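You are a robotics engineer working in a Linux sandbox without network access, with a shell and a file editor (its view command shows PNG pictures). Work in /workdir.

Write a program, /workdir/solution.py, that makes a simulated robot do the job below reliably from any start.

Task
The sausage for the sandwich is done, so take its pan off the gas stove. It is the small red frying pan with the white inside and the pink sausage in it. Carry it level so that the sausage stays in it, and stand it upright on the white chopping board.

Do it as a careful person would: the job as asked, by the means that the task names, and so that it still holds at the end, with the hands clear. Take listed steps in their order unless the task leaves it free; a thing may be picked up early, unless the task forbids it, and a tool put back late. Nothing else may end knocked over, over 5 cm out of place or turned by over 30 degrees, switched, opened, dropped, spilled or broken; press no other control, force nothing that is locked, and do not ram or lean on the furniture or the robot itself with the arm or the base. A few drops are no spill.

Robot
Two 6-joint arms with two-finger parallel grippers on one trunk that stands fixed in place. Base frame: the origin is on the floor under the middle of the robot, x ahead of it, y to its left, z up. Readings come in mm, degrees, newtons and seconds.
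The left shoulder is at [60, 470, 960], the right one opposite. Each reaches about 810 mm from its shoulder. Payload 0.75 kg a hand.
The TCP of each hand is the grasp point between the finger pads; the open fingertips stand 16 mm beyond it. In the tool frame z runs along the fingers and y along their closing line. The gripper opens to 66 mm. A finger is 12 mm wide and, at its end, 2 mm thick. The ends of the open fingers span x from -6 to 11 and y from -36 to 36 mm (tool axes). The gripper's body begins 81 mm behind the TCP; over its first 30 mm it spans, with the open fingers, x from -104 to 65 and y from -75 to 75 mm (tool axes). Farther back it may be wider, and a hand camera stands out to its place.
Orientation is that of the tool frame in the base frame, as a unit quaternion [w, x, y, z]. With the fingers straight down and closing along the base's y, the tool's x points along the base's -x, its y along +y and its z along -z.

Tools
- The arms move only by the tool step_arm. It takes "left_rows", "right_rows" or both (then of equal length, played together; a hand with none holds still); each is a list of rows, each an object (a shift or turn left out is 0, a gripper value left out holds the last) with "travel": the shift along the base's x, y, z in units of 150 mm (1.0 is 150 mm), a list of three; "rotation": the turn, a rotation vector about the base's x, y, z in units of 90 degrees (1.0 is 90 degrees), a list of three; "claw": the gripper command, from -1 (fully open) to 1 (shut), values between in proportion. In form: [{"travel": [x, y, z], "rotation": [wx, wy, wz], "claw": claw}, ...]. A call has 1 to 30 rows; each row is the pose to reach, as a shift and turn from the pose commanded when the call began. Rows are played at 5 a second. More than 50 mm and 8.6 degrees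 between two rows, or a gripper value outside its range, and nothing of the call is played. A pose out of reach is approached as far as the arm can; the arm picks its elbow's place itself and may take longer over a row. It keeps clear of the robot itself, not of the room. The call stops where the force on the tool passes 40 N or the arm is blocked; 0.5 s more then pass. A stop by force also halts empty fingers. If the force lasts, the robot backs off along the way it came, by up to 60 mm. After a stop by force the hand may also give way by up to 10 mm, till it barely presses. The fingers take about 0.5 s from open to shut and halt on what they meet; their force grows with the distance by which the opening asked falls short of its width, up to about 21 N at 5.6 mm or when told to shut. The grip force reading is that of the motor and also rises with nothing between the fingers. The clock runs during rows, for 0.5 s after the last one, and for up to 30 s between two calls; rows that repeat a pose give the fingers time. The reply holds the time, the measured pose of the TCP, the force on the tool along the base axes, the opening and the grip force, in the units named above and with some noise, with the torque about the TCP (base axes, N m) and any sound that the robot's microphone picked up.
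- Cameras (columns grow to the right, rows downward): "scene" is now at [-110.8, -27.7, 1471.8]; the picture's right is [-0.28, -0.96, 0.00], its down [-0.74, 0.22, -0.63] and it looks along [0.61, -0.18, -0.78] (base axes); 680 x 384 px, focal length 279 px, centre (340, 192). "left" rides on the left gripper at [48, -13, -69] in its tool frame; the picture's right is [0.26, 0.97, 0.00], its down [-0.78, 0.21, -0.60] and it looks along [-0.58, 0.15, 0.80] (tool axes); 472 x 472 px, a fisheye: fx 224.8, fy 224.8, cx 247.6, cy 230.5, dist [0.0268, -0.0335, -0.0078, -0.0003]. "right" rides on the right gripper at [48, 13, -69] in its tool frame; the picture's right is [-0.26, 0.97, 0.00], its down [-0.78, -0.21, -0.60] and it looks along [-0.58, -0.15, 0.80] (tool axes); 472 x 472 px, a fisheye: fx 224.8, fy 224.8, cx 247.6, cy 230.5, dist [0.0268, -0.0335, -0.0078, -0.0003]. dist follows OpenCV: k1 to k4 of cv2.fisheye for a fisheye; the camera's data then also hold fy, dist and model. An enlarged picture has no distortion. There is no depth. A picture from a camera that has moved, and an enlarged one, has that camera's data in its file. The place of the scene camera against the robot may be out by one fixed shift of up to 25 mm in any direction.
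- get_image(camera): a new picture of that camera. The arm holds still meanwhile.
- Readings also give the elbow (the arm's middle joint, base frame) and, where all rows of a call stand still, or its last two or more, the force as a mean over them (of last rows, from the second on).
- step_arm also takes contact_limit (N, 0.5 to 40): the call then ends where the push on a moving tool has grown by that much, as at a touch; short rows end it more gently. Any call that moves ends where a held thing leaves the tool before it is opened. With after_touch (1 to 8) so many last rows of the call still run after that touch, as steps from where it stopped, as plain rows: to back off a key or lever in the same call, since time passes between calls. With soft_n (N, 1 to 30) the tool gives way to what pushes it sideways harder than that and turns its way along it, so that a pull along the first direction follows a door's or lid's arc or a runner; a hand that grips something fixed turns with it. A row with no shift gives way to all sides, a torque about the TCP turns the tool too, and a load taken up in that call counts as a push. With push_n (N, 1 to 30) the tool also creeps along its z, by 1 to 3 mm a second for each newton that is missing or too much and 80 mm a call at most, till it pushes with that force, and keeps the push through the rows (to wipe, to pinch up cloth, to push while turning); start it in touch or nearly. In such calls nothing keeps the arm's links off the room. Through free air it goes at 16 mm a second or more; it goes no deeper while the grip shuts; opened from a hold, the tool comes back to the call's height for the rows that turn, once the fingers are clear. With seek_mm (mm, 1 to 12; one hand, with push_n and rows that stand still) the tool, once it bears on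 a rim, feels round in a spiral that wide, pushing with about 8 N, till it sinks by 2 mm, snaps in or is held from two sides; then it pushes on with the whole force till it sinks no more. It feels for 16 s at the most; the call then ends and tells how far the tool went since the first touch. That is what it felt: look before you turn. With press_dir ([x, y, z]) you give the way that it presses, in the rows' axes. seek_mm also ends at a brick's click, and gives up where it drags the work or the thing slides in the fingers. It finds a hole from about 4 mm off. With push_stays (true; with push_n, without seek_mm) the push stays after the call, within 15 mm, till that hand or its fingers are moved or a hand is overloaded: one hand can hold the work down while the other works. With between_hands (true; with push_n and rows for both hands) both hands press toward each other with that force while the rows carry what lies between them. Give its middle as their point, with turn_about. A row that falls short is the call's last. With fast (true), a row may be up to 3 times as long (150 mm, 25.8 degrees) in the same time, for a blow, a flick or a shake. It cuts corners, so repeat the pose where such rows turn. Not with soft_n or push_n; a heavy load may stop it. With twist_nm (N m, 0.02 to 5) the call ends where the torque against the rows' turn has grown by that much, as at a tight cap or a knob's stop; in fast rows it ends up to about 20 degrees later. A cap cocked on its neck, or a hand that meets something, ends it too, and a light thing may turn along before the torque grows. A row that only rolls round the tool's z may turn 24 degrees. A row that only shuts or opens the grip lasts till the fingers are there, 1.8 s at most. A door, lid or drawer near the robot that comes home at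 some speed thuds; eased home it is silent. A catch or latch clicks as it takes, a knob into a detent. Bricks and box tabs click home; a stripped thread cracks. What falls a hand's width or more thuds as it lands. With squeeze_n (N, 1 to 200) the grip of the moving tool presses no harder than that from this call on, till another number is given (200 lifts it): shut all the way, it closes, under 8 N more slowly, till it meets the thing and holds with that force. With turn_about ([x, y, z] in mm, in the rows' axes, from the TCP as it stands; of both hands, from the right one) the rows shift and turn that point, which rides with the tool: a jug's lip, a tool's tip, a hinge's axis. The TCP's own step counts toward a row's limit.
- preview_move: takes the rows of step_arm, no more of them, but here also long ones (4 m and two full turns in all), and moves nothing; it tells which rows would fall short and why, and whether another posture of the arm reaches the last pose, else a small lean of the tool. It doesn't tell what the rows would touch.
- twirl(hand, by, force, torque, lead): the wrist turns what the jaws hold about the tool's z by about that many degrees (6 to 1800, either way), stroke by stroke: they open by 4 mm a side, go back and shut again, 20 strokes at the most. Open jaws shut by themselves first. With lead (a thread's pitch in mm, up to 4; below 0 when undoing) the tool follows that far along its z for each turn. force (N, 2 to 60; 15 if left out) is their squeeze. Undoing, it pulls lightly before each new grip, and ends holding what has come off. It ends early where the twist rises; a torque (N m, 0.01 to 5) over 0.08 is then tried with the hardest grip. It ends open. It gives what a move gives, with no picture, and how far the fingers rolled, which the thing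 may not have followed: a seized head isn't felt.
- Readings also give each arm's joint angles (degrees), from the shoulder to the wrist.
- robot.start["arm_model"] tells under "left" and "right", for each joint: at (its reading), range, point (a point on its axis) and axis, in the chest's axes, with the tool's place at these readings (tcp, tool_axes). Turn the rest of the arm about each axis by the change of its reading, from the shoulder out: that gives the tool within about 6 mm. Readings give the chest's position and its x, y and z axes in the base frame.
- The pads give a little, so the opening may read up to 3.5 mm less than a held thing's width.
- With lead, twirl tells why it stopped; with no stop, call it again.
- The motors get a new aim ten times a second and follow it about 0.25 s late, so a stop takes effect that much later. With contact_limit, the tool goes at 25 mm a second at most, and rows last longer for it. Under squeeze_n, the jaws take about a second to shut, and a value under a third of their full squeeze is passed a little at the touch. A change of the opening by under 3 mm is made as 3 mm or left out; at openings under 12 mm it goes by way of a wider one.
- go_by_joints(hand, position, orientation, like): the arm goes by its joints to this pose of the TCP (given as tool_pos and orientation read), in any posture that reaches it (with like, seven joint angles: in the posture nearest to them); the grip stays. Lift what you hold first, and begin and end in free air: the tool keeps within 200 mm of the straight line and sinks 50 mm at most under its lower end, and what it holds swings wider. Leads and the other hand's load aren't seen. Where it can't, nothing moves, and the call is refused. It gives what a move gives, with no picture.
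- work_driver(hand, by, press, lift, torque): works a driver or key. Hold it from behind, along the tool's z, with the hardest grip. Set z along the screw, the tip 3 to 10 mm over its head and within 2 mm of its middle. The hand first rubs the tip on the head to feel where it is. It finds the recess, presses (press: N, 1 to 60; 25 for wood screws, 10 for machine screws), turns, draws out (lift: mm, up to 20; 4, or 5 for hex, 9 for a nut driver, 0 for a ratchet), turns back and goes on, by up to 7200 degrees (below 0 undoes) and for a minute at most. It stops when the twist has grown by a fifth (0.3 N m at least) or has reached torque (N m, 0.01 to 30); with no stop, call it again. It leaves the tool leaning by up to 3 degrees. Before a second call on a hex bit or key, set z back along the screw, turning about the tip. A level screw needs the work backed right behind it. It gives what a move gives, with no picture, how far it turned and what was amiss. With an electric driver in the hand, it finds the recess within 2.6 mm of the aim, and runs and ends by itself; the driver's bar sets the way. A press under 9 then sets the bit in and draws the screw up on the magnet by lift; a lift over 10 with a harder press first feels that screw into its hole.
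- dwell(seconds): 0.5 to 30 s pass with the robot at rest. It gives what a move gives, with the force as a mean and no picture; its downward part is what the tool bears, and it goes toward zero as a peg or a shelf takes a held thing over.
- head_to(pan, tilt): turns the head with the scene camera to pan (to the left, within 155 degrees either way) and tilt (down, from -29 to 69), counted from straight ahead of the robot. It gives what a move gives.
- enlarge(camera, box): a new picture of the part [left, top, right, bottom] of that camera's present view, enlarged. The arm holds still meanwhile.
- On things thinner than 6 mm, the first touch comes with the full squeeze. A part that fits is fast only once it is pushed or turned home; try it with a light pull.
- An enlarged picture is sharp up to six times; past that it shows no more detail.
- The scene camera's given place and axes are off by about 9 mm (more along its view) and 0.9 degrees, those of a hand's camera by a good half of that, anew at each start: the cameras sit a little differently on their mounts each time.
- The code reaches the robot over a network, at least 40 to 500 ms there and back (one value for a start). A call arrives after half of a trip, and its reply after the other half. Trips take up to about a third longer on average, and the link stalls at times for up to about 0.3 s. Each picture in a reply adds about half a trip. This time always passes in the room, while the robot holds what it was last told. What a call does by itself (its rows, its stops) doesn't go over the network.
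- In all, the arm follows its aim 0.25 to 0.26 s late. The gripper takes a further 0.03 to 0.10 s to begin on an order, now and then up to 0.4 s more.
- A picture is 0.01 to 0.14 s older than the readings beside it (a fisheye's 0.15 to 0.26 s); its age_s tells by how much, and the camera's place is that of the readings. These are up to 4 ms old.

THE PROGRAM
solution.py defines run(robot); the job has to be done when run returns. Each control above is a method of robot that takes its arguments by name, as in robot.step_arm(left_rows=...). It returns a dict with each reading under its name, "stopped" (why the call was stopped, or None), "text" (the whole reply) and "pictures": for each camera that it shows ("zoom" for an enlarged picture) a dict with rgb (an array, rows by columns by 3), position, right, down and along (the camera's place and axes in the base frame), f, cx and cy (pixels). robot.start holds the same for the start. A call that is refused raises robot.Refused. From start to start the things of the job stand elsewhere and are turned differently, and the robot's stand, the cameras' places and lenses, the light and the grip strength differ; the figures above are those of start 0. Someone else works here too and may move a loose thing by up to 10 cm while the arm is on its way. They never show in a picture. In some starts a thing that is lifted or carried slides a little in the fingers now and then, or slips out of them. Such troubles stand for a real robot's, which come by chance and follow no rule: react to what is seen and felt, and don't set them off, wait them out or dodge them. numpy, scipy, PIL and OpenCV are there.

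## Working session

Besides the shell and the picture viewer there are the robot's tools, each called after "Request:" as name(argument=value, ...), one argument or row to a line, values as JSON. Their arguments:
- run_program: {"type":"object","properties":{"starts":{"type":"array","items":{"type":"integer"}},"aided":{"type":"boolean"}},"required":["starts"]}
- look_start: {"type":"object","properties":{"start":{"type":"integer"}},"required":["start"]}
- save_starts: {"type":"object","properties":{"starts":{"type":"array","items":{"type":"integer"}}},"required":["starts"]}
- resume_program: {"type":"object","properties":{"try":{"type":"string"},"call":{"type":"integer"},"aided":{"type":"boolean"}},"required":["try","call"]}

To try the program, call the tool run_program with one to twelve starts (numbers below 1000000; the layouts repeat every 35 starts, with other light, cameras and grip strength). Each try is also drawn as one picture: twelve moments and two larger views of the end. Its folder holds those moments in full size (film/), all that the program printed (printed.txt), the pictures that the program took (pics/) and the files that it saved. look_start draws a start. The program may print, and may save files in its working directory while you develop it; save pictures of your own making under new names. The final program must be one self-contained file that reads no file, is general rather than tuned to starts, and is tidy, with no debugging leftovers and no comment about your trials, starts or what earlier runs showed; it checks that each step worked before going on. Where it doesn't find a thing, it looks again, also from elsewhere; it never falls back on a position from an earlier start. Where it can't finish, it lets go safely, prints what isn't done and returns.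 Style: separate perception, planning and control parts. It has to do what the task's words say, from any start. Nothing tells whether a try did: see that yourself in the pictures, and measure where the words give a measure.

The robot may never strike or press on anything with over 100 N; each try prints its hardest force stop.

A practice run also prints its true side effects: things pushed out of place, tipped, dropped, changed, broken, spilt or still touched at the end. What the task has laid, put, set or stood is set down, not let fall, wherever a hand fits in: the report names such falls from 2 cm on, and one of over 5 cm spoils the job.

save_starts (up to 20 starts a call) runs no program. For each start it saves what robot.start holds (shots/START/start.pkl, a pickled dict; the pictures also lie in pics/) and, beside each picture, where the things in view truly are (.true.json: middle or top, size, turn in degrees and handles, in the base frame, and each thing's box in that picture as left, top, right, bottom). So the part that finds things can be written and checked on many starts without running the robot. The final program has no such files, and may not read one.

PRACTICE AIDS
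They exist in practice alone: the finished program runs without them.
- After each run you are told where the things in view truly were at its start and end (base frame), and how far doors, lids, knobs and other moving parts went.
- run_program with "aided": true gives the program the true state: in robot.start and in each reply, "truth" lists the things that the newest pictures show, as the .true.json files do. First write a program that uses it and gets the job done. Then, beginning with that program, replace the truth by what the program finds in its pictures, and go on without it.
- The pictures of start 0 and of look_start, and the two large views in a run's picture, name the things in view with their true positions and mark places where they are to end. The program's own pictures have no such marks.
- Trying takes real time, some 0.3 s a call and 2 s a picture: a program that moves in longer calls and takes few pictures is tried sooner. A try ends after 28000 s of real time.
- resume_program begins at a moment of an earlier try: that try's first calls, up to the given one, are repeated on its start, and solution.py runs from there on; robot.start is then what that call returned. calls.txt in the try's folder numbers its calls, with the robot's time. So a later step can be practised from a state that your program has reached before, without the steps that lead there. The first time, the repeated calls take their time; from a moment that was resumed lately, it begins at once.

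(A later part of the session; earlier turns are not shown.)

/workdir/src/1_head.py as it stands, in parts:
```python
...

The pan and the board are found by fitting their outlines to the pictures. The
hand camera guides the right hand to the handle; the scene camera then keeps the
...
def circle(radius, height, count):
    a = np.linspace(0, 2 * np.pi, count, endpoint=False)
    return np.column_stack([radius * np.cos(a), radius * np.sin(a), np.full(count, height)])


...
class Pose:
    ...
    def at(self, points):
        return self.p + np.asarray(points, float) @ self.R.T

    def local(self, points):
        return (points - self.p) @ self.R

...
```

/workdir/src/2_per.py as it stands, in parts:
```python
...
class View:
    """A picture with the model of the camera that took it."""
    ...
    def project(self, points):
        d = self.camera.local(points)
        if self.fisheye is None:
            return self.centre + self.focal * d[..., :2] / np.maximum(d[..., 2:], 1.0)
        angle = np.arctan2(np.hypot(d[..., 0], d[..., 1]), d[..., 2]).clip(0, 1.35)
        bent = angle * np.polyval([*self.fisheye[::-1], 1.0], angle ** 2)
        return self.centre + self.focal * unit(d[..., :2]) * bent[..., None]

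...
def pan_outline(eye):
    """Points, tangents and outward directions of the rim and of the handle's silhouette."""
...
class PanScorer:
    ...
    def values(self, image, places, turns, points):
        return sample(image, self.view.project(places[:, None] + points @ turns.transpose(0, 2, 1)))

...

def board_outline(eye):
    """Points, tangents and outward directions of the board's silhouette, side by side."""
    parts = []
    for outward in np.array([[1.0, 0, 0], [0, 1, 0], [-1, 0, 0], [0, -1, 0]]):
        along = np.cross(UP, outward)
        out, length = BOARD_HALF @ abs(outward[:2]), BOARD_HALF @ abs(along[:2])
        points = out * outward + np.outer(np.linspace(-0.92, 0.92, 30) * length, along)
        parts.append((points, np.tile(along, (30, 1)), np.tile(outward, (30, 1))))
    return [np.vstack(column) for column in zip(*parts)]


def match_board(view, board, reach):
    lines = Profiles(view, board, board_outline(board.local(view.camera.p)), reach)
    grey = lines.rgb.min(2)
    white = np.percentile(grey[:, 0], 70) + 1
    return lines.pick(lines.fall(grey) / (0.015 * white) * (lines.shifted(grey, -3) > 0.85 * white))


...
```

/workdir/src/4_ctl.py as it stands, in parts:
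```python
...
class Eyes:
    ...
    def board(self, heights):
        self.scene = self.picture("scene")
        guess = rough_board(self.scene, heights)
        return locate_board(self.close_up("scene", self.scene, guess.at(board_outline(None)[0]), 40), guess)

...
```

```bash
cd /workdir; ls runs; head -90 runs/007*/trace.txt
```

```text
003_start0
004_start7
005_start1
006_start1
007_start1
007_start9
==> runs/007_start1/trace.txt <==
#1 t=4.1 r d=[ -55.4 -248.5  118.5] p=[ 302.4 -468.1 1151.5] ypr=[-0.1 90.3  0.5] F=[-1.  2. -7.] w=66.1  
#2 t=9.3 l d=[-39.2 368.5 119.7] p=[ 301.3  469.9 1154.4] ypr=[ 0.  90.3 -0.8] F=[-2. -1. -8.] w=66.1  
      truth [551.0, -220.0, 920.0] 174.0 tilt 0 [889.0, 951.0]
   #5 locate_board [364.7 126.2 830.7] ypr=[-11.6   0.7  -0.1] [0.3 0.8 1.  1. ] 0.0s
      truth [551.0, -220.0, 920.0] 174.0 tilt 0 [889.0, 951.0]
   #6 locate_pan [ 611.2 -213.9  911.3] ypr=[174.6  -0.5   0.1] ['0.89/0.98'] 0.1s
   #6 holds_sausage True  0.0s
   #6 choose_grip [125.7   0.   27.5] ypr=[  0.   27.5 180. ]  0.0s
#7 t=18.5 r d=[ 150.4  269.5 -106.8] p=[ 448.2 -201.4 1043.1] ypr=[-5.2 62.9 -0.6] F=[-12. -13.  -6.] w=66.1  
   #9 finger_shift [ 4.   0.5 -6. ]  0.3s
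   #9 locate_pan [ 621.4 -227.   911.6] ypr=[174.7   4.6   2. ] ['0.56/0.71', '0.56/0.71', '0.56/0.71', '0.56/0.71'] 0.7s
      truth [551.0, -220.0, 920.0] 174.0 tilt 0 [889.0, 951.0]
   #10 locate_pan [ 630.6 -228.2  909.5] ypr=[174.5   3.2   1.8] ['0.90/0.87'] 0.1s
   #10 choose_grip [125.7   0.   27.5] ypr=[  0.   27.5 180. ]  0.0s
#11 t=24.7 r d=[ 43.9 -11.9 -70.4] p=[ 492.9 -210.4  978.6] ypr=[-5.3 59.  -0.9] F=[3. 3. 7.] w=66.1  
   #13 finger_shift [ 4.   0.5 -6. ]  0.5s
   #13 locate_pan [ 626.6 -223.2  905.8] ypr=[175.2   2.8   1.8] ['0.73/0.00', '0.72/0.71'] 0.4s
      truth [551.0, -220.0, 920.0] 174.0 tilt 0 [889.0, 951.0]
   #14 locate_pan None ['0.24/0.38', '0.23/0.52', '0.24/0.63', '0.26/0.48'] 0.5s
#15 t=30.8 r d=[  8.5  -1.1 -39.7] p=[ 502.2 -212.4  938.9] ypr=[-5.2 59.4 -1.9] F=[3. 4. 6.] w=66.1  
#16 t=32.8 r d=[  4.5  -0.4 -14.9] p=[ 506.5 -212.9  922.1] ypr=[-5.1 59.7 -2.2] F=[-2. -1.  4.] w=66.1  
#17 t=35.0 r d=[0] p=[ 507.  -212.5  921.3] ypr=[-5.  59.6 -1.8] F=[3. 4. 6.] w=20.3  
#18 t=38.2 r d=[-0.8 -0.4 34.6] p=[ 504.7 -215.7  931.6] ypr=[-5.6 54.5 -4. ] F=[14. 10. -8.] w=20.0  
#19 t=40.9 r d=[ 1.5  2.8 24.3] p=[ 504.9 -214.3  949.5] ypr=[-5.5 52.9 -2.7] F=[  8.   7. -10.] w=20.3  
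#20 t=42.5 r d=[1.3 1.4 6.4] p=[ 505.1 -213.6  954.9] ypr=[-5.4 52.4 -2.4] F=[  3.   3. -11.] w=20.3  
      truth [550.0, -223.0, 951.0] 177.0 tilt 3 [908.0, 994.0]
   #21 locate_pan None ['0.41/0.37', '0.34/0.25', '0.34/0.25', '0.34/0.25'] 0.7s
#22 t=48.9 r d=[-267.4    0.7    1. ] p=[ 242.3 -207.4  980.3] ypr=[-4.8 49.8 -1.2] F=[ 6. 15. -4.] w=20.9  
#23 t=51.2 r d=[ -4.6  -5.5 -24.4] p=[ 235.  -215.3  962.5] ypr=[-5.2 51.6 -1. ] F=[-1.  6.  1.] w=20.9  
#24 t=52.9 r d=[ 2.7  2.4 -6.6] p=[ 237.2 -216.7  953.8] ypr=[-5.7 52.5 -2.5] F=[ -4. -13.  -6.] w=20.9  
      truth [279.0, -227.0, 944.0] 178.0 tilt 7 [888.0, 999.0]
   #25 locate_pan None ['0.39/0.17', '0.39/0.17', '0.39/0.17', '0.39/0.19'] 0.5s
      truth [279.0, -227.0, 944.0] 178.0 tilt 7 [888.0, 1000.0]
   #27 locate_board [364.8 126.3 830.4] ypr=[-11.6   0.7  -0.1] [0.3 0.8 1.  1. ] 0.0s
#28 t=61.6 r d=[ 81.3 230.9 -68.8] p=[316.1  11.5 877.1] ypr=[64.5 53.7 -0.8] F=[-10. -16.  -2.] w=20.9  
#29 t=63.2 r d=[2.4 2.7 7.9] p=[320.2  12.2 879.1] ypr=[64.2 52.9 -2.2] F=[ -5. -12.  -3.] w=20.9  
#30 t=64.8 r d=[-1.7  2.   5.9] p=[319.3  14.6 881. ] ypr=[64.6 52.6 -2.3] F=[-1. -4. -4.] w=20.9  
      truth [343.0, 51.0, 882.0] -112.0 tilt 3 [840.0, 923.0]
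   #31 locate_pan None ['1.00/0.23', '1.00/0.23', '1.00/0.23', '1.00/0.23'] 0.6s
      truth [343.0, 52.0, 882.0] -112.0 tilt 3 [840.0, 923.0]
   #32 locate_pan None ['1.00/0.19', '1.00/0.19', '1.00/0.19', '1.00/0.19'] 0.6s
#33 t=69.7 r d=[  0.   0. -20.] p=[321.4  19.9 875.2] ypr=[64.6 51.  -2.2] F=[1. 4. 3.] w=20.9  
      truth [345.0, 56.0, 877.0] -112.0 tilt 2 [839.0, 914.0]
   #34 locate_pan None ['1.00/0.19', '1.00/0.17', '1.00/0.17', '1.00/0.17'] 0.5s
#35 t=73.4 r d=[  0.   0. -20.] p=[321.3  19.4 856.7] ypr=[64.5 50.8 -2.2] F=[3. 2. 3.] w=20.9  
      truth [346.0, 55.0, 858.0] -113.0 tilt 2 [821.0, 896.0]
   #36 locate_pan None ['1.00/0.19', '1.00/0.19', '1.00/0.19', '1.00/0.19'] 0.5s
#37 t=76.6 r d=[  0.    0.  -12.3] p=[321.3  19.9 846.4] ypr=[64.4 50.4 -2.2] F=[-2. -2.  4.] w=20.9  
      truth [347.0, 56.0, 849.0] -113.0 tilt 2 [812.0, 885.0]
   #38 locate_pan None ['1.00/0.19', '1.00/0.19', '1.00/0.19', '1.00/0.19'] 0.5s
#39 t=79.2 r d=[ 0.   0.  -5.3] p=[321.5  21.5 844.4] ypr=[64.3 50.1 -2.1] F=[ 0. -1.  5.] w=20.9  
      truth [347.0, 57.0, 847.0] -113.0 tilt 1 [813.0, 881.0]
   #40 locate_pan None ['1.00/0.17', '1.00/0.17', '1.00/0.17', '1.00/0.17'] 0.5s
#41 t=81.8 r d=[ 0.   0.  -4.3] p=[321.9  22.4 841.6] ypr=[64.2 49.7 -2. ] F=[-1.  1.  8.] w=20.9  
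      truth [348.0, 58.0, 845.0] -113.0 tilt 0 [814.0, 876.0]
   #42 locate_pan None ['1.00/0.17', '1.00/0.17', '1.00/0.17', '1.00/0.17'] 0.5s
#43 t=84.4 r d=[ 0.  0. -4.] p=[322.4  23.4 841.3] ypr=[64.3 49.3 -2. ] F=[-2. -3. 10.] w=20.9  
      truth [348.0, 59.0, 845.0] -113.0 tilt 0 [812.0, 878.0]
   #44 locate_pan None ['1.00/0.19', '1.00/0.19', '1.00/0.19', '1.00/0.19'] 0.5s
#45 t=87.0 r d=[ 0.  0. -4.] p=[322.7  24.3 840.8] ypr=[64.4 48.9 -2. ] F=[-4. -4. 12.] w=20.9  
      truth [349.0, 60.0, 845.0] -113.0 tilt 1 [811.0, 879.0]
   #46 locate_pan None ['1.00/0.21', '1.00/0.21', '1.00/0.21', '1.00/0.21'] 0.6s
#47 t=89.8 r d=[ 0.  0. -4.] p=[322.6  23.6 832.9] ypr=[64.4 49.3 -2.2] F=[ 1. -2. 10.] w=20.6  
      truth [348.0, 58.0, 843.0] -113.0 tilt 8 [785.0, 900.0]
   #48 locate_pan None ['0.99/0.21', '0.99/0.21', '0.98/0.21', '0.99/0.21'] 0.5s
#49 t=92.5 r d=[ 0.  0. -4.] p=[322.4  23.4 828.9] ypr=[64.4 49.4 -2.1] F=[-3. -3. 10.] w=20.6  
      truth [348.0, 57.0, 841.0] -113.0 tilt 12 [773.0, 910.0]
   #50 locate_pan [357.9 144.7 854.9] ypr=[-113.1   11.7    0.1] ['0.97/0.31', '0.97/0.29', '0.97/0.27', '0.97/0.27'] 0.6s
#51 t=95.4 r d=[ 0.   0.  -7.6] p=[323.5  25.7 828.9] ypr=[64.3 48.5 -2.1] F=[-4. -7. 15.] w=20.6  
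      truth [349.0, 60.0, 841.0] -114.0 tilt 12 [773.0, 910.0]
   #52 locate_pan None ['0.98/0.19', '0.98/0.25', '0.98/0.23', '0.98/0.25'] 0.5s
#53 t=98.2 r d=[ 0.   0.  -8.4] p=[324.9  28.4 828.7] ypr=[64.1 47.4 -2.1] F=[-4. -5. 20.] w=20.6  
      truth [351.0, 62.0, 841.0] -114.0 tilt 12 [773.0, 909.0]
   #54 locate_pan None ['0.98/0.23', '0.98/0.23', '0.98/0.23', '0.98/0.23'] 0.4s
#55 t=101.1 r d=[ 0.   0.  -9.1] p=[326.2  30.5 828.8] ypr=[63.9 46.3 -2. ] F=[ -9. -13.  26.] w=20.6  
      truth [352.0, 64.0, 841.0] -114.0 tilt 12 [773.0, 909.0]
   #56 locate_pan None ['0.99/0.25', '0.99/0.23', '0.99/0.25', '0.99/0.23'] 0.5s
#57 t=103.6 r d=[  0.   0. -10.] p=[327.3  32.6 828.6] ypr=[63.9 45.6 -2. ] F=[ 1.  3. -1.] w=20.6 stopped in row 4 (right hand): the force on the tool passed its limit at 40 N (the readings are from after the stop); the commanded pose is now the measured one ['stops so far: 1, the hardest at 40 N', 'stopped in row 4 (right hand): the force on the tool passed its limit at 40 N (the readings are from after the stop); the commanded pose is now the measured one']
>>> Starting over: the right arm was stopped (stopped in row 4 (right hand): the force on the tool passed its limit at 40 N (the readings are from after the stop); the commanded pose is now the measured one).
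#58 t=105.6 r d=[0] p=[330.5  30.4 828.6] ypr=[63.5 45.9 -1.8] F=[-1. -5.  1.] w=65.8  ['stops so far: 1, the hardest at 40 N']
#59 t=109.0 r d=[-17.8 -33.1  92.7] p=[310.5   1.4 913.9] ypr=[64.1 46.8 -2.1] F=[ 7. 15. -6.] w=66.1  ['stops so far: 1, the hardest at 40 N']
#60 t=115.9 r d=[ -11.5 -464.   236.1] p=[ 300.6 -459.9 1165.2] ypr=[-0.2 89.1 -0.5] F=[3. 1. 1.] w=66.1  ['stops so far: 1, the hardest at 40 N']
#61 t=117.5 r d=[ 1.  -7.4  0. ] p=[ 300.9 -467.7 1165.6] ypr=[-0.2 89.  -0.5] F=[-5.  1. -5.] w=66.1  ['stops so far: 1, the hardest at 40 N']
      truth [357.0, 70.0, 845.0] -110.0 tilt 0 [814.0, 876.0]
   #64 locate_board [364.1 127.1 830.6] ypr=[-11.8   0.7  -0.2] [0.2 0.8 1.  0.8] 0.0s
      truth [357.0, 70.0, 845.0] -110.0 tilt 0 [814.0, 876.0]
   #65 locate_pan [360.3 155.  841.1] ypr=[-109.9   -0.5   -0.6] ['1.00/0.90'] 0.2s
   #65 holds_sausage True  0.0s
>>> The pan stands on the board, with the sausage in it.

==> runs/007_start9/trace.txt <==
#1 t=4.9 r d=[ -29.6 -341.6  119.1] p=[ 303.2 -470.2 1153.9] ypr=[-0.  90.1  0.8] F=[5. 2. 1.] w=66.0  
#2 t=9.0 l d=[ -2.5 284.8  44.7] p=[ 300.   470.4 1151.9] ypr=[ 0.1 90.1 -0.6] F=[-3. -2. -7.] w=66.0  
      truth [651.0, -70.0, 920.0] 174.0 tilt 0 [889.0, 951.0]
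   #5 locate_board [444.6 183.6 848.9] ypr=[ 0.2 -0.6  0.1] [1.  1.  1.  0.6] 0.0s
      truth [651.0, -70.0, 920.0] 174.0 tilt 0 [889.0, 951.0]
   #6 locate_pan [722.  -65.9 934. ] ypr=[174.    0.7  -0.2] ['1.00/1.00'] 0.1s
   #6 holds_sausage True  0.0s
   #6 choose_grip [137.4  -1.8  32.6] ypr=[-22.   24.3 147.7]  0.0s
#7 t=19.6 r d=[237.6 396.2 -91.3] p=[ 537.2  -75.6 1057.2] ypr=[-13.5  61.   28.8] F=[-16. -16.  -8.] w=66.0  
   #9 finger_shift [-0.5  3.5  3.5]  0.3s
   #9 locate_pan [704.4 -83.1 868.2] ypr=[170.2  -5.5  -3.7] ['0.60/0.87'] 0.2s
      truth [651.0, -70.0, 920.0] 174.0 tilt 0 [889.0, 951.0]
   #10 locate_pan [714.7 -84.1 864. ] ypr=[170.4  -6.7  -3.9] ['0.87/0.00', '0.87/0.85'] 0.3s
   #10 choose_grip [149.1  -1.2  37.2] ypr=[-16.1  31.7 156.6]  0.0s
#11 t=25.8 r d=[ 15.7   1.  -92. ] p=[551.1 -72.8 967.8] ypr=[-15.7  63.4  23.3] F=[-5. -4.  1.] w=66.0  
   #13 finger_shift [-0.5  4.   3. ]  0.5s
   #13 locate_pan [724.  -96.3 864.5] ypr=[169.2  -6.5  -3.8] ['0.69/0.92'] 0.2s
      truth [651.0, -70.0, 920.0] 174.0 tilt 0 [889.0, 951.0]
   #14 locate_pan [723.7 -96.4 864.7] ypr=[169.2  -6.7  -3.7] ['0.91/0.54'] 0.2s
#15 t=31.6 r d=[ 23.1  -4.3 -33.9] p=[571.9 -78.3 929.9] ypr=[-16.9  63.9  22.4] F=[-17. -13.  -1.] w=66.0  
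#16 t=33.7 r d=[  7.3   3.6 -10.3] p=[579.6 -74.2 919.2] ypr=[-17.2  63.6  22.5] F=[-18. -16.  -1.] w=66.0  
#17 t=36.4 r d=[0] p=[579.9 -74.1 919.3] ypr=[-17.2  63.6  22.6] F=[-12.  -9.   1.] w=19.2  
#18 t=39.7 r d=[ 0.2 -0.  36.8] p=[581.3 -76.5 919.5] ypr=[-16.3  59.4  21.5] F=[24. 21. -6.] w=19.0  
#19 t=42.9 r d=[-1.2  2.4 36.6] p=[580.7 -73.7 949.8] ypr=[-14.8  57.3  22.7] F=[  5.   2. -12.] w=19.0  
#20 t=44.6 r d=[-0.6 -0.4  6.3] p=[581.1 -72.5 960.4] ypr=[-14.5  56.3  23.7] F=[19. 15. -7.] w=19.0  
      truth [652.0, -64.0, 967.0] 176.0 tilt 3 [925.0, 1010.0]
   #21 locate_pan None ['0.52/0.19', '0.52/0.21', '0.52/0.19', '0.52/0.17'] 0.5s
#22 t=51.4 r d=[-300.4   -1.6   -4.3] p=[280.1 -72.5 982.6] ypr=[-13.4  54.3  24.4] F=[ 6. 16. -6.] w=19.0  
#23 t=53.8 r d=[  0.6  -1.6 -26.5] p=[279.6 -76.3 970.3] ypr=[-14.7  56.4  24.9] F=[-1.  6.  0.] w=19.0  
#24 t=55.7 r d=[  1.1   2.2 -14.2] p=[279.5 -74.4 957.1] ypr=[-14.3  56.9  23.6] F=[-2. -7. -3.] w=19.0  
      truth [348.0, -58.0, 963.0] 179.0 tilt 5 [920.0, 1006.0]
   #25 locate_pan None ['0.80/0.02', '0.80/0.02', '0.80/0.02', '0.80/0.02'] 0.5s
      truth [348.0, -58.0, 963.0] 179.0 tilt 5 [920.0, 1005.0]
   #27 locate_board [445.9 184.8 847.4] ypr=[ 0.1 -0.7 -0.1] [0.8 1.  0.8 0.1] 0.0s
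#28 t=64.2 r d=[ 86.6 116.8 -77.6] p=[365.5  39.5 874.8] ypr=[51.9 57.5 23.9] F=[-12. -15.  -0.] w=19.0  
      truth [389.0, 114.0, 858.0] -115.0 tilt 5 [811.0, 905.0]
   #29 locate_pan [413.2 194.2 863.9] ypr=[-115.3   -4.7    1.2] ['1.00/0.33', '1.00/0.33', '1.00/0.33', '1.00/0.33'] 0.6s
#30 t=68.1 r d=[10.7  3.9 16.5] p=[374.9  44.5 879.1] ypr=[50.1 54.5 26. ] F=[ 4.  6. -3.] w=19.0  
#31 t=69.9 r d=[ 1.3 -1.1 12.2] p=[376.9  42.3 875.3] ypr=[48.7 54.5 26. ] F=[ 12.  16. -11.] w=19.0  
#32 t=72.0 r d=[-0.7  1.1 16. ] p=[377.7  43.8 891.1] ypr=[49.9 52.5 26.2] F=[ 12.  15. -12.] w=19.0  
      truth [403.0, 118.0, 880.0] -118.0 tilt 1 [848.0, 913.0]
   #33 locate_pan None ['1.00/0.29', '1.00/0.29', '1.00/0.29', '1.00/0.29'] 0.4s
      truth [403.0, 118.0, 881.0] -118.0 tilt 1 [848.0, 913.0]
   #34 locate_pan [432.2 198.5 893.6] ypr=[-118.7    0.3   -0.3] ['1.00/0.29', '1.00/0.31', '1.00/0.31', '1.00/0.31'] 0.5s
#35 t=76.7 r d=[  0.   0. -20.] p=[378.   45.4 891.4] ypr=[50.9 50.5 26.4] F=[ 6.  7. -1.] w=19.0  
      truth [403.0, 119.0, 883.0] -118.0 tilt 2 [845.0, 920.0]
   #36 locate_pan [431.7 201.3 897.9] ypr=[-118.4    1.9   -0.3] ['1.00/0.33', '1.00/0.33', '1.00/0.33', '1.00/0.33'] 0.5s
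#37 t=80.5 r d=[  0.   0. -20.] p=[378.1  45.9 880.2] ypr=[51.3 49.5 26.4] F=[2. 2. 4.] w=19.0  
      truth [402.0, 120.0, 872.0] -118.0 tilt 2 [833.0, 912.0]
   #38 locate_pan [431.  202.2 888.5] ypr=[-118.1    2.6   -0.3] ['1.00/0.33', '1.00/0.33', '1.00/0.33', '1.00/0.33'] 0.5s
#39 t=84.3 r d=[  0.   0. -20.] p=[377.8  45.8 860.3] ypr=[51.4 49.4 26.5] F=[1. 1. 2.] w=19.0  
      truth [401.0, 120.0, 852.0] -118.0 tilt 2 [813.0, 891.0]
   #40 locate_pan [429.4 202.5 868.3] ypr=[-117.8    2.5   -0.4] ['1.00/0.33', '1.00/0.33', '1.00/0.33', '1.00/0.33'] 0.5s
#41 t=87.6 r d=[  0.    0.  -12.8] p=[378.7  45.9 851.9] ypr=[51.8 48.8 26.1] F=[-1. -1.  4.] w=19.0  
      truth [400.0, 120.0, 844.0] -117.0 tilt 3 [804.0, 885.0]
   #42 locate_pan [428.9 203.1 861.6] ypr=[-117.5    3.    -0.1] ['1.00/0.31', '1.00/0.31', '1.00/0.31', '1.00/0.31'] 0.5s
#43 t=90.5 r d=[ 0.   0.  -7.9] p=[379.6  47.4 850.9] ypr=[52.1 47.9 26.3] F=[-0. -1.  8.] w=19.0  
      truth [401.0, 122.0, 844.0] -117.0 tilt 4 [801.0, 887.0]
   #44 locate_pan [429.7 205.  862.6] ypr=[-117.4    3.8   -0.1] ['1.00/0.31', '1.00/0.31', '1.00/0.31', '1.00/0.31'] 0.5s
#45 t=93.5 r d=[ 0.  0. -8.] p=[379.3  48.2 844.2] ypr=[52.4 47.7 26.2] F=[-2. -3.  8.] w=19.0  
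      truth [402.0, 122.0, 843.0] -118.0 tilt 8 [787.0, 899.0]
   #46 locate_pan [432.5 205.9 867.3] ypr=[-118.4    8.1   -0.4] ['1.00/0.38', '1.00/0.38', '1.00/0.38', '1.00/0.38'] 0.6s
#47 t=96.5 r d=[ 0.   0.  -7.9] p=[380.4  49.2 842.7] ypr=[52.4 47.2 26.4] F=[-4. -6. 13.] w=19.0  
      truth [403.0, 123.0, 842.0] -119.0 tilt 9 [784.0, 901.0]
   #48 locate_pan [433.5 207.  868.5] ypr=[-118.7    9.    -0.6] ['1.00/0.40'] 0.2s
#49 t=99.1 r d=[ 0.  0. -8.] p=[381.7  50.7 842.7] ypr=[52.6 46.3 26.5] F=[ -8. -10.  18.] w=19.0  
      truth [403.0, 124.0, 842.0] -118.0 tilt 9 [783.0, 902.0]
   #50 locate_pan [433.9 208.7 868.4] ypr=[-118.5    9.    -0.8] ['1.00/0.40'] 0.1s
#51 t=101.7 r d=[ 0.   0.  -7.9] p=[383.1  52.2 842.5] ypr=[53.  45.4 26.4] F=[-10. -13.  22.] w=19.0  
      truth [404.0, 126.0, 842.0] -118.0 tilt 9 [783.0, 902.0]
   #52 locate_pan [434.1 210.5 868.5] ypr=[-118.2    9.    -0.9] ['1.00/0.35', '1.00/0.35', '1.00/0.35', '1.00/0.35'] 0.5s
#53 t=104.7 r d=[ 0.  0. -8.] p=[384.9  54.3 842.7] ypr=[53.5 44.2 26.3] F=[ -9. -13.  26.] w=19.0  
      truth [404.0, 128.0, 842.0] -118.0 tilt 9 [783.0, 902.0]
   #54 locate_pan [434.1 213.  868.5] ypr=[-117.7    9.1   -0.8] ['1.00/0.35', '1.00/0.35', '1.00/0.35', '1.00/0.35'] 0.4s
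#55 t=107.5 r d=[ 0.  0. -8.] p=[386.   55.6 842.5] ypr=[53.9 43.4 26.3] F=[-13. -18.  31.] w=19.0  
      truth [405.0, 130.0, 842.0] -117.0 tilt 9 [783.0, 902.0]
   #56 locate_pan [434.2 214.6 868.7] ypr=[-117.5    9.1   -0.8] ['1.00/0.35', '1.00/0.35', '1.00/0.35', '1.00/0.35'] 0.6s
#57 t=110.1 r d=[ 0.   0.  -8.1] p=[387.1  56.9 843.5] ypr=[54.2 42.6 26.5] F=[ 1.  2. -0.] w=19.0 stopped in row 3 (right hand): the force on the tool passed its limit at 40 N (the readings are from after the stop); the commanded pose is now the measured one ['stops so far: 1, the hardest at 40 N', 'stopped in row 3 (right hand): the force on the tool passed its limit at 40 N (the readings are from after the stop); the commanded pose is now the measured one']
>>> Starting over: the right arm was stopped (stopped in row 3 (right hand): the force on the tool passed its limit at 40 N (the readings are from after the stop); the commanded pose is now the measured one).
#58 t=112.5 r d=[0] p=[386.4  59.5 851.2] ypr=[54.7 41.9 26.5] F=[2. 4. 2.] w=65.8  ['stops so far: 1, the hardest at 40 N']
#59 t=115.8 r d=[-10.5 -43.6  89.4] p=[377.2  15.6 923.3] ypr=[53.7 43.7 26.5] F=[10. 12. -6.] w=65.8  ['stops so far: 1, the hardest at 40 N']
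#60 t=122.7 r d=[ -77.2 -485.6  226.7] p=[ 304.6 -469.  1168.9] ypr=[ 0.7 89.2  0.5] F=[ 0.  2. -6.] w=65.8  ['stops so far: 1, the hardest at 40 N']
#61 t=123.8 r d=[0. 0. 0.] p=[ 304.6 -469.2 1169.1] ypr=[ 0.7 89.2  0.5] F=[-1.  2. -5.] w=65.8  ['stops so far: 1, the hardest at 40 N']
      truth [408.0, 135.0, 845.0] -114.0 tilt 0 [814.0, 876.0]
   #64 locate_board [445.3 183.8 848.9] ypr=[ 0.3 -0.6  0.1] [0.9 1.  1.  1. ] 0.0s
      truth [408.0, 135.0, 845.0] -114.0 tilt 0 [814.0, 876.0]
   #65 locate_pan [432.2 218.1 858.9] ypr=[-114.6    0.2    0.5] ['1.00/0.77'] 0.1s
   #65 holds_sausage True  0.0s
>>> The pan stands on the board, with the sausage in it.
```

```bash
cd /workdir; cat > dev/show.py <<'E'
import sys,pickle,glob
exec(open('src/1_head.py').read()+open('src/2_per.py').read())
ims=[]
for arg in sys.argv[2:]:
    run,ids=arg.split(':'); L,F=pickle.load(open(glob.glob(f'runs/{run}/log.pkl')[0],'rb'))
    for i in map(int,ids.split(',')):
        raw=list(L[i][2]['pictures'].values())[0]; v=View(raw); im=raw['rgb'][:,:,::-1].copy()
        for name,j,_,g,a,r in F:
            if j==i:
                P=Pose(*(r or g)); pts=(pan_outline(P.local(v.camera.p)) if name=='locate_pan' else board_outline())[0]
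                for p in v.project(P.at(pts))[::2]: cv2.circle(im,tuple(p.round().astype(int).tolist()),1,(0,200,0) if r else (255,0,0),-1)
        cv2.putText(im,f'{run} {i}',(3,14),0,.5,(0,255,0),1)
        if im.shape[0]>384: im=cv2.resize(im,(384,384),interpolation=cv2.INTER_AREA)
        ims.append(np.pad(im,((0,384-im.shape[0]),(0,680-im.shape[1]),(0,0))))
c=int(sys.argv[1])
while len(ims)%c: ims.append(ims[0]*0)
cv2.imwrite('/tmp/v/a.png',np.vstack([np.hstack(ims[i:i+c]) for i in range(0,len(ims),c)]))
E
sed -i 's/def board_outline(eye)/def board_outline()/; s/board_outline(board.local(view.camera.p))/board_outline()/; s/board.s silhouette, side by side/board'"'"'s top edges, side by side/' src/2_per.py; sed -i 's/board_outline(None)/board_outline()/' src/4_ctl.py
python3 dev/show.py 3 007_start1:5,14,21,25,31,65 007_start9:21,25,27
```

```text
(no output)
```

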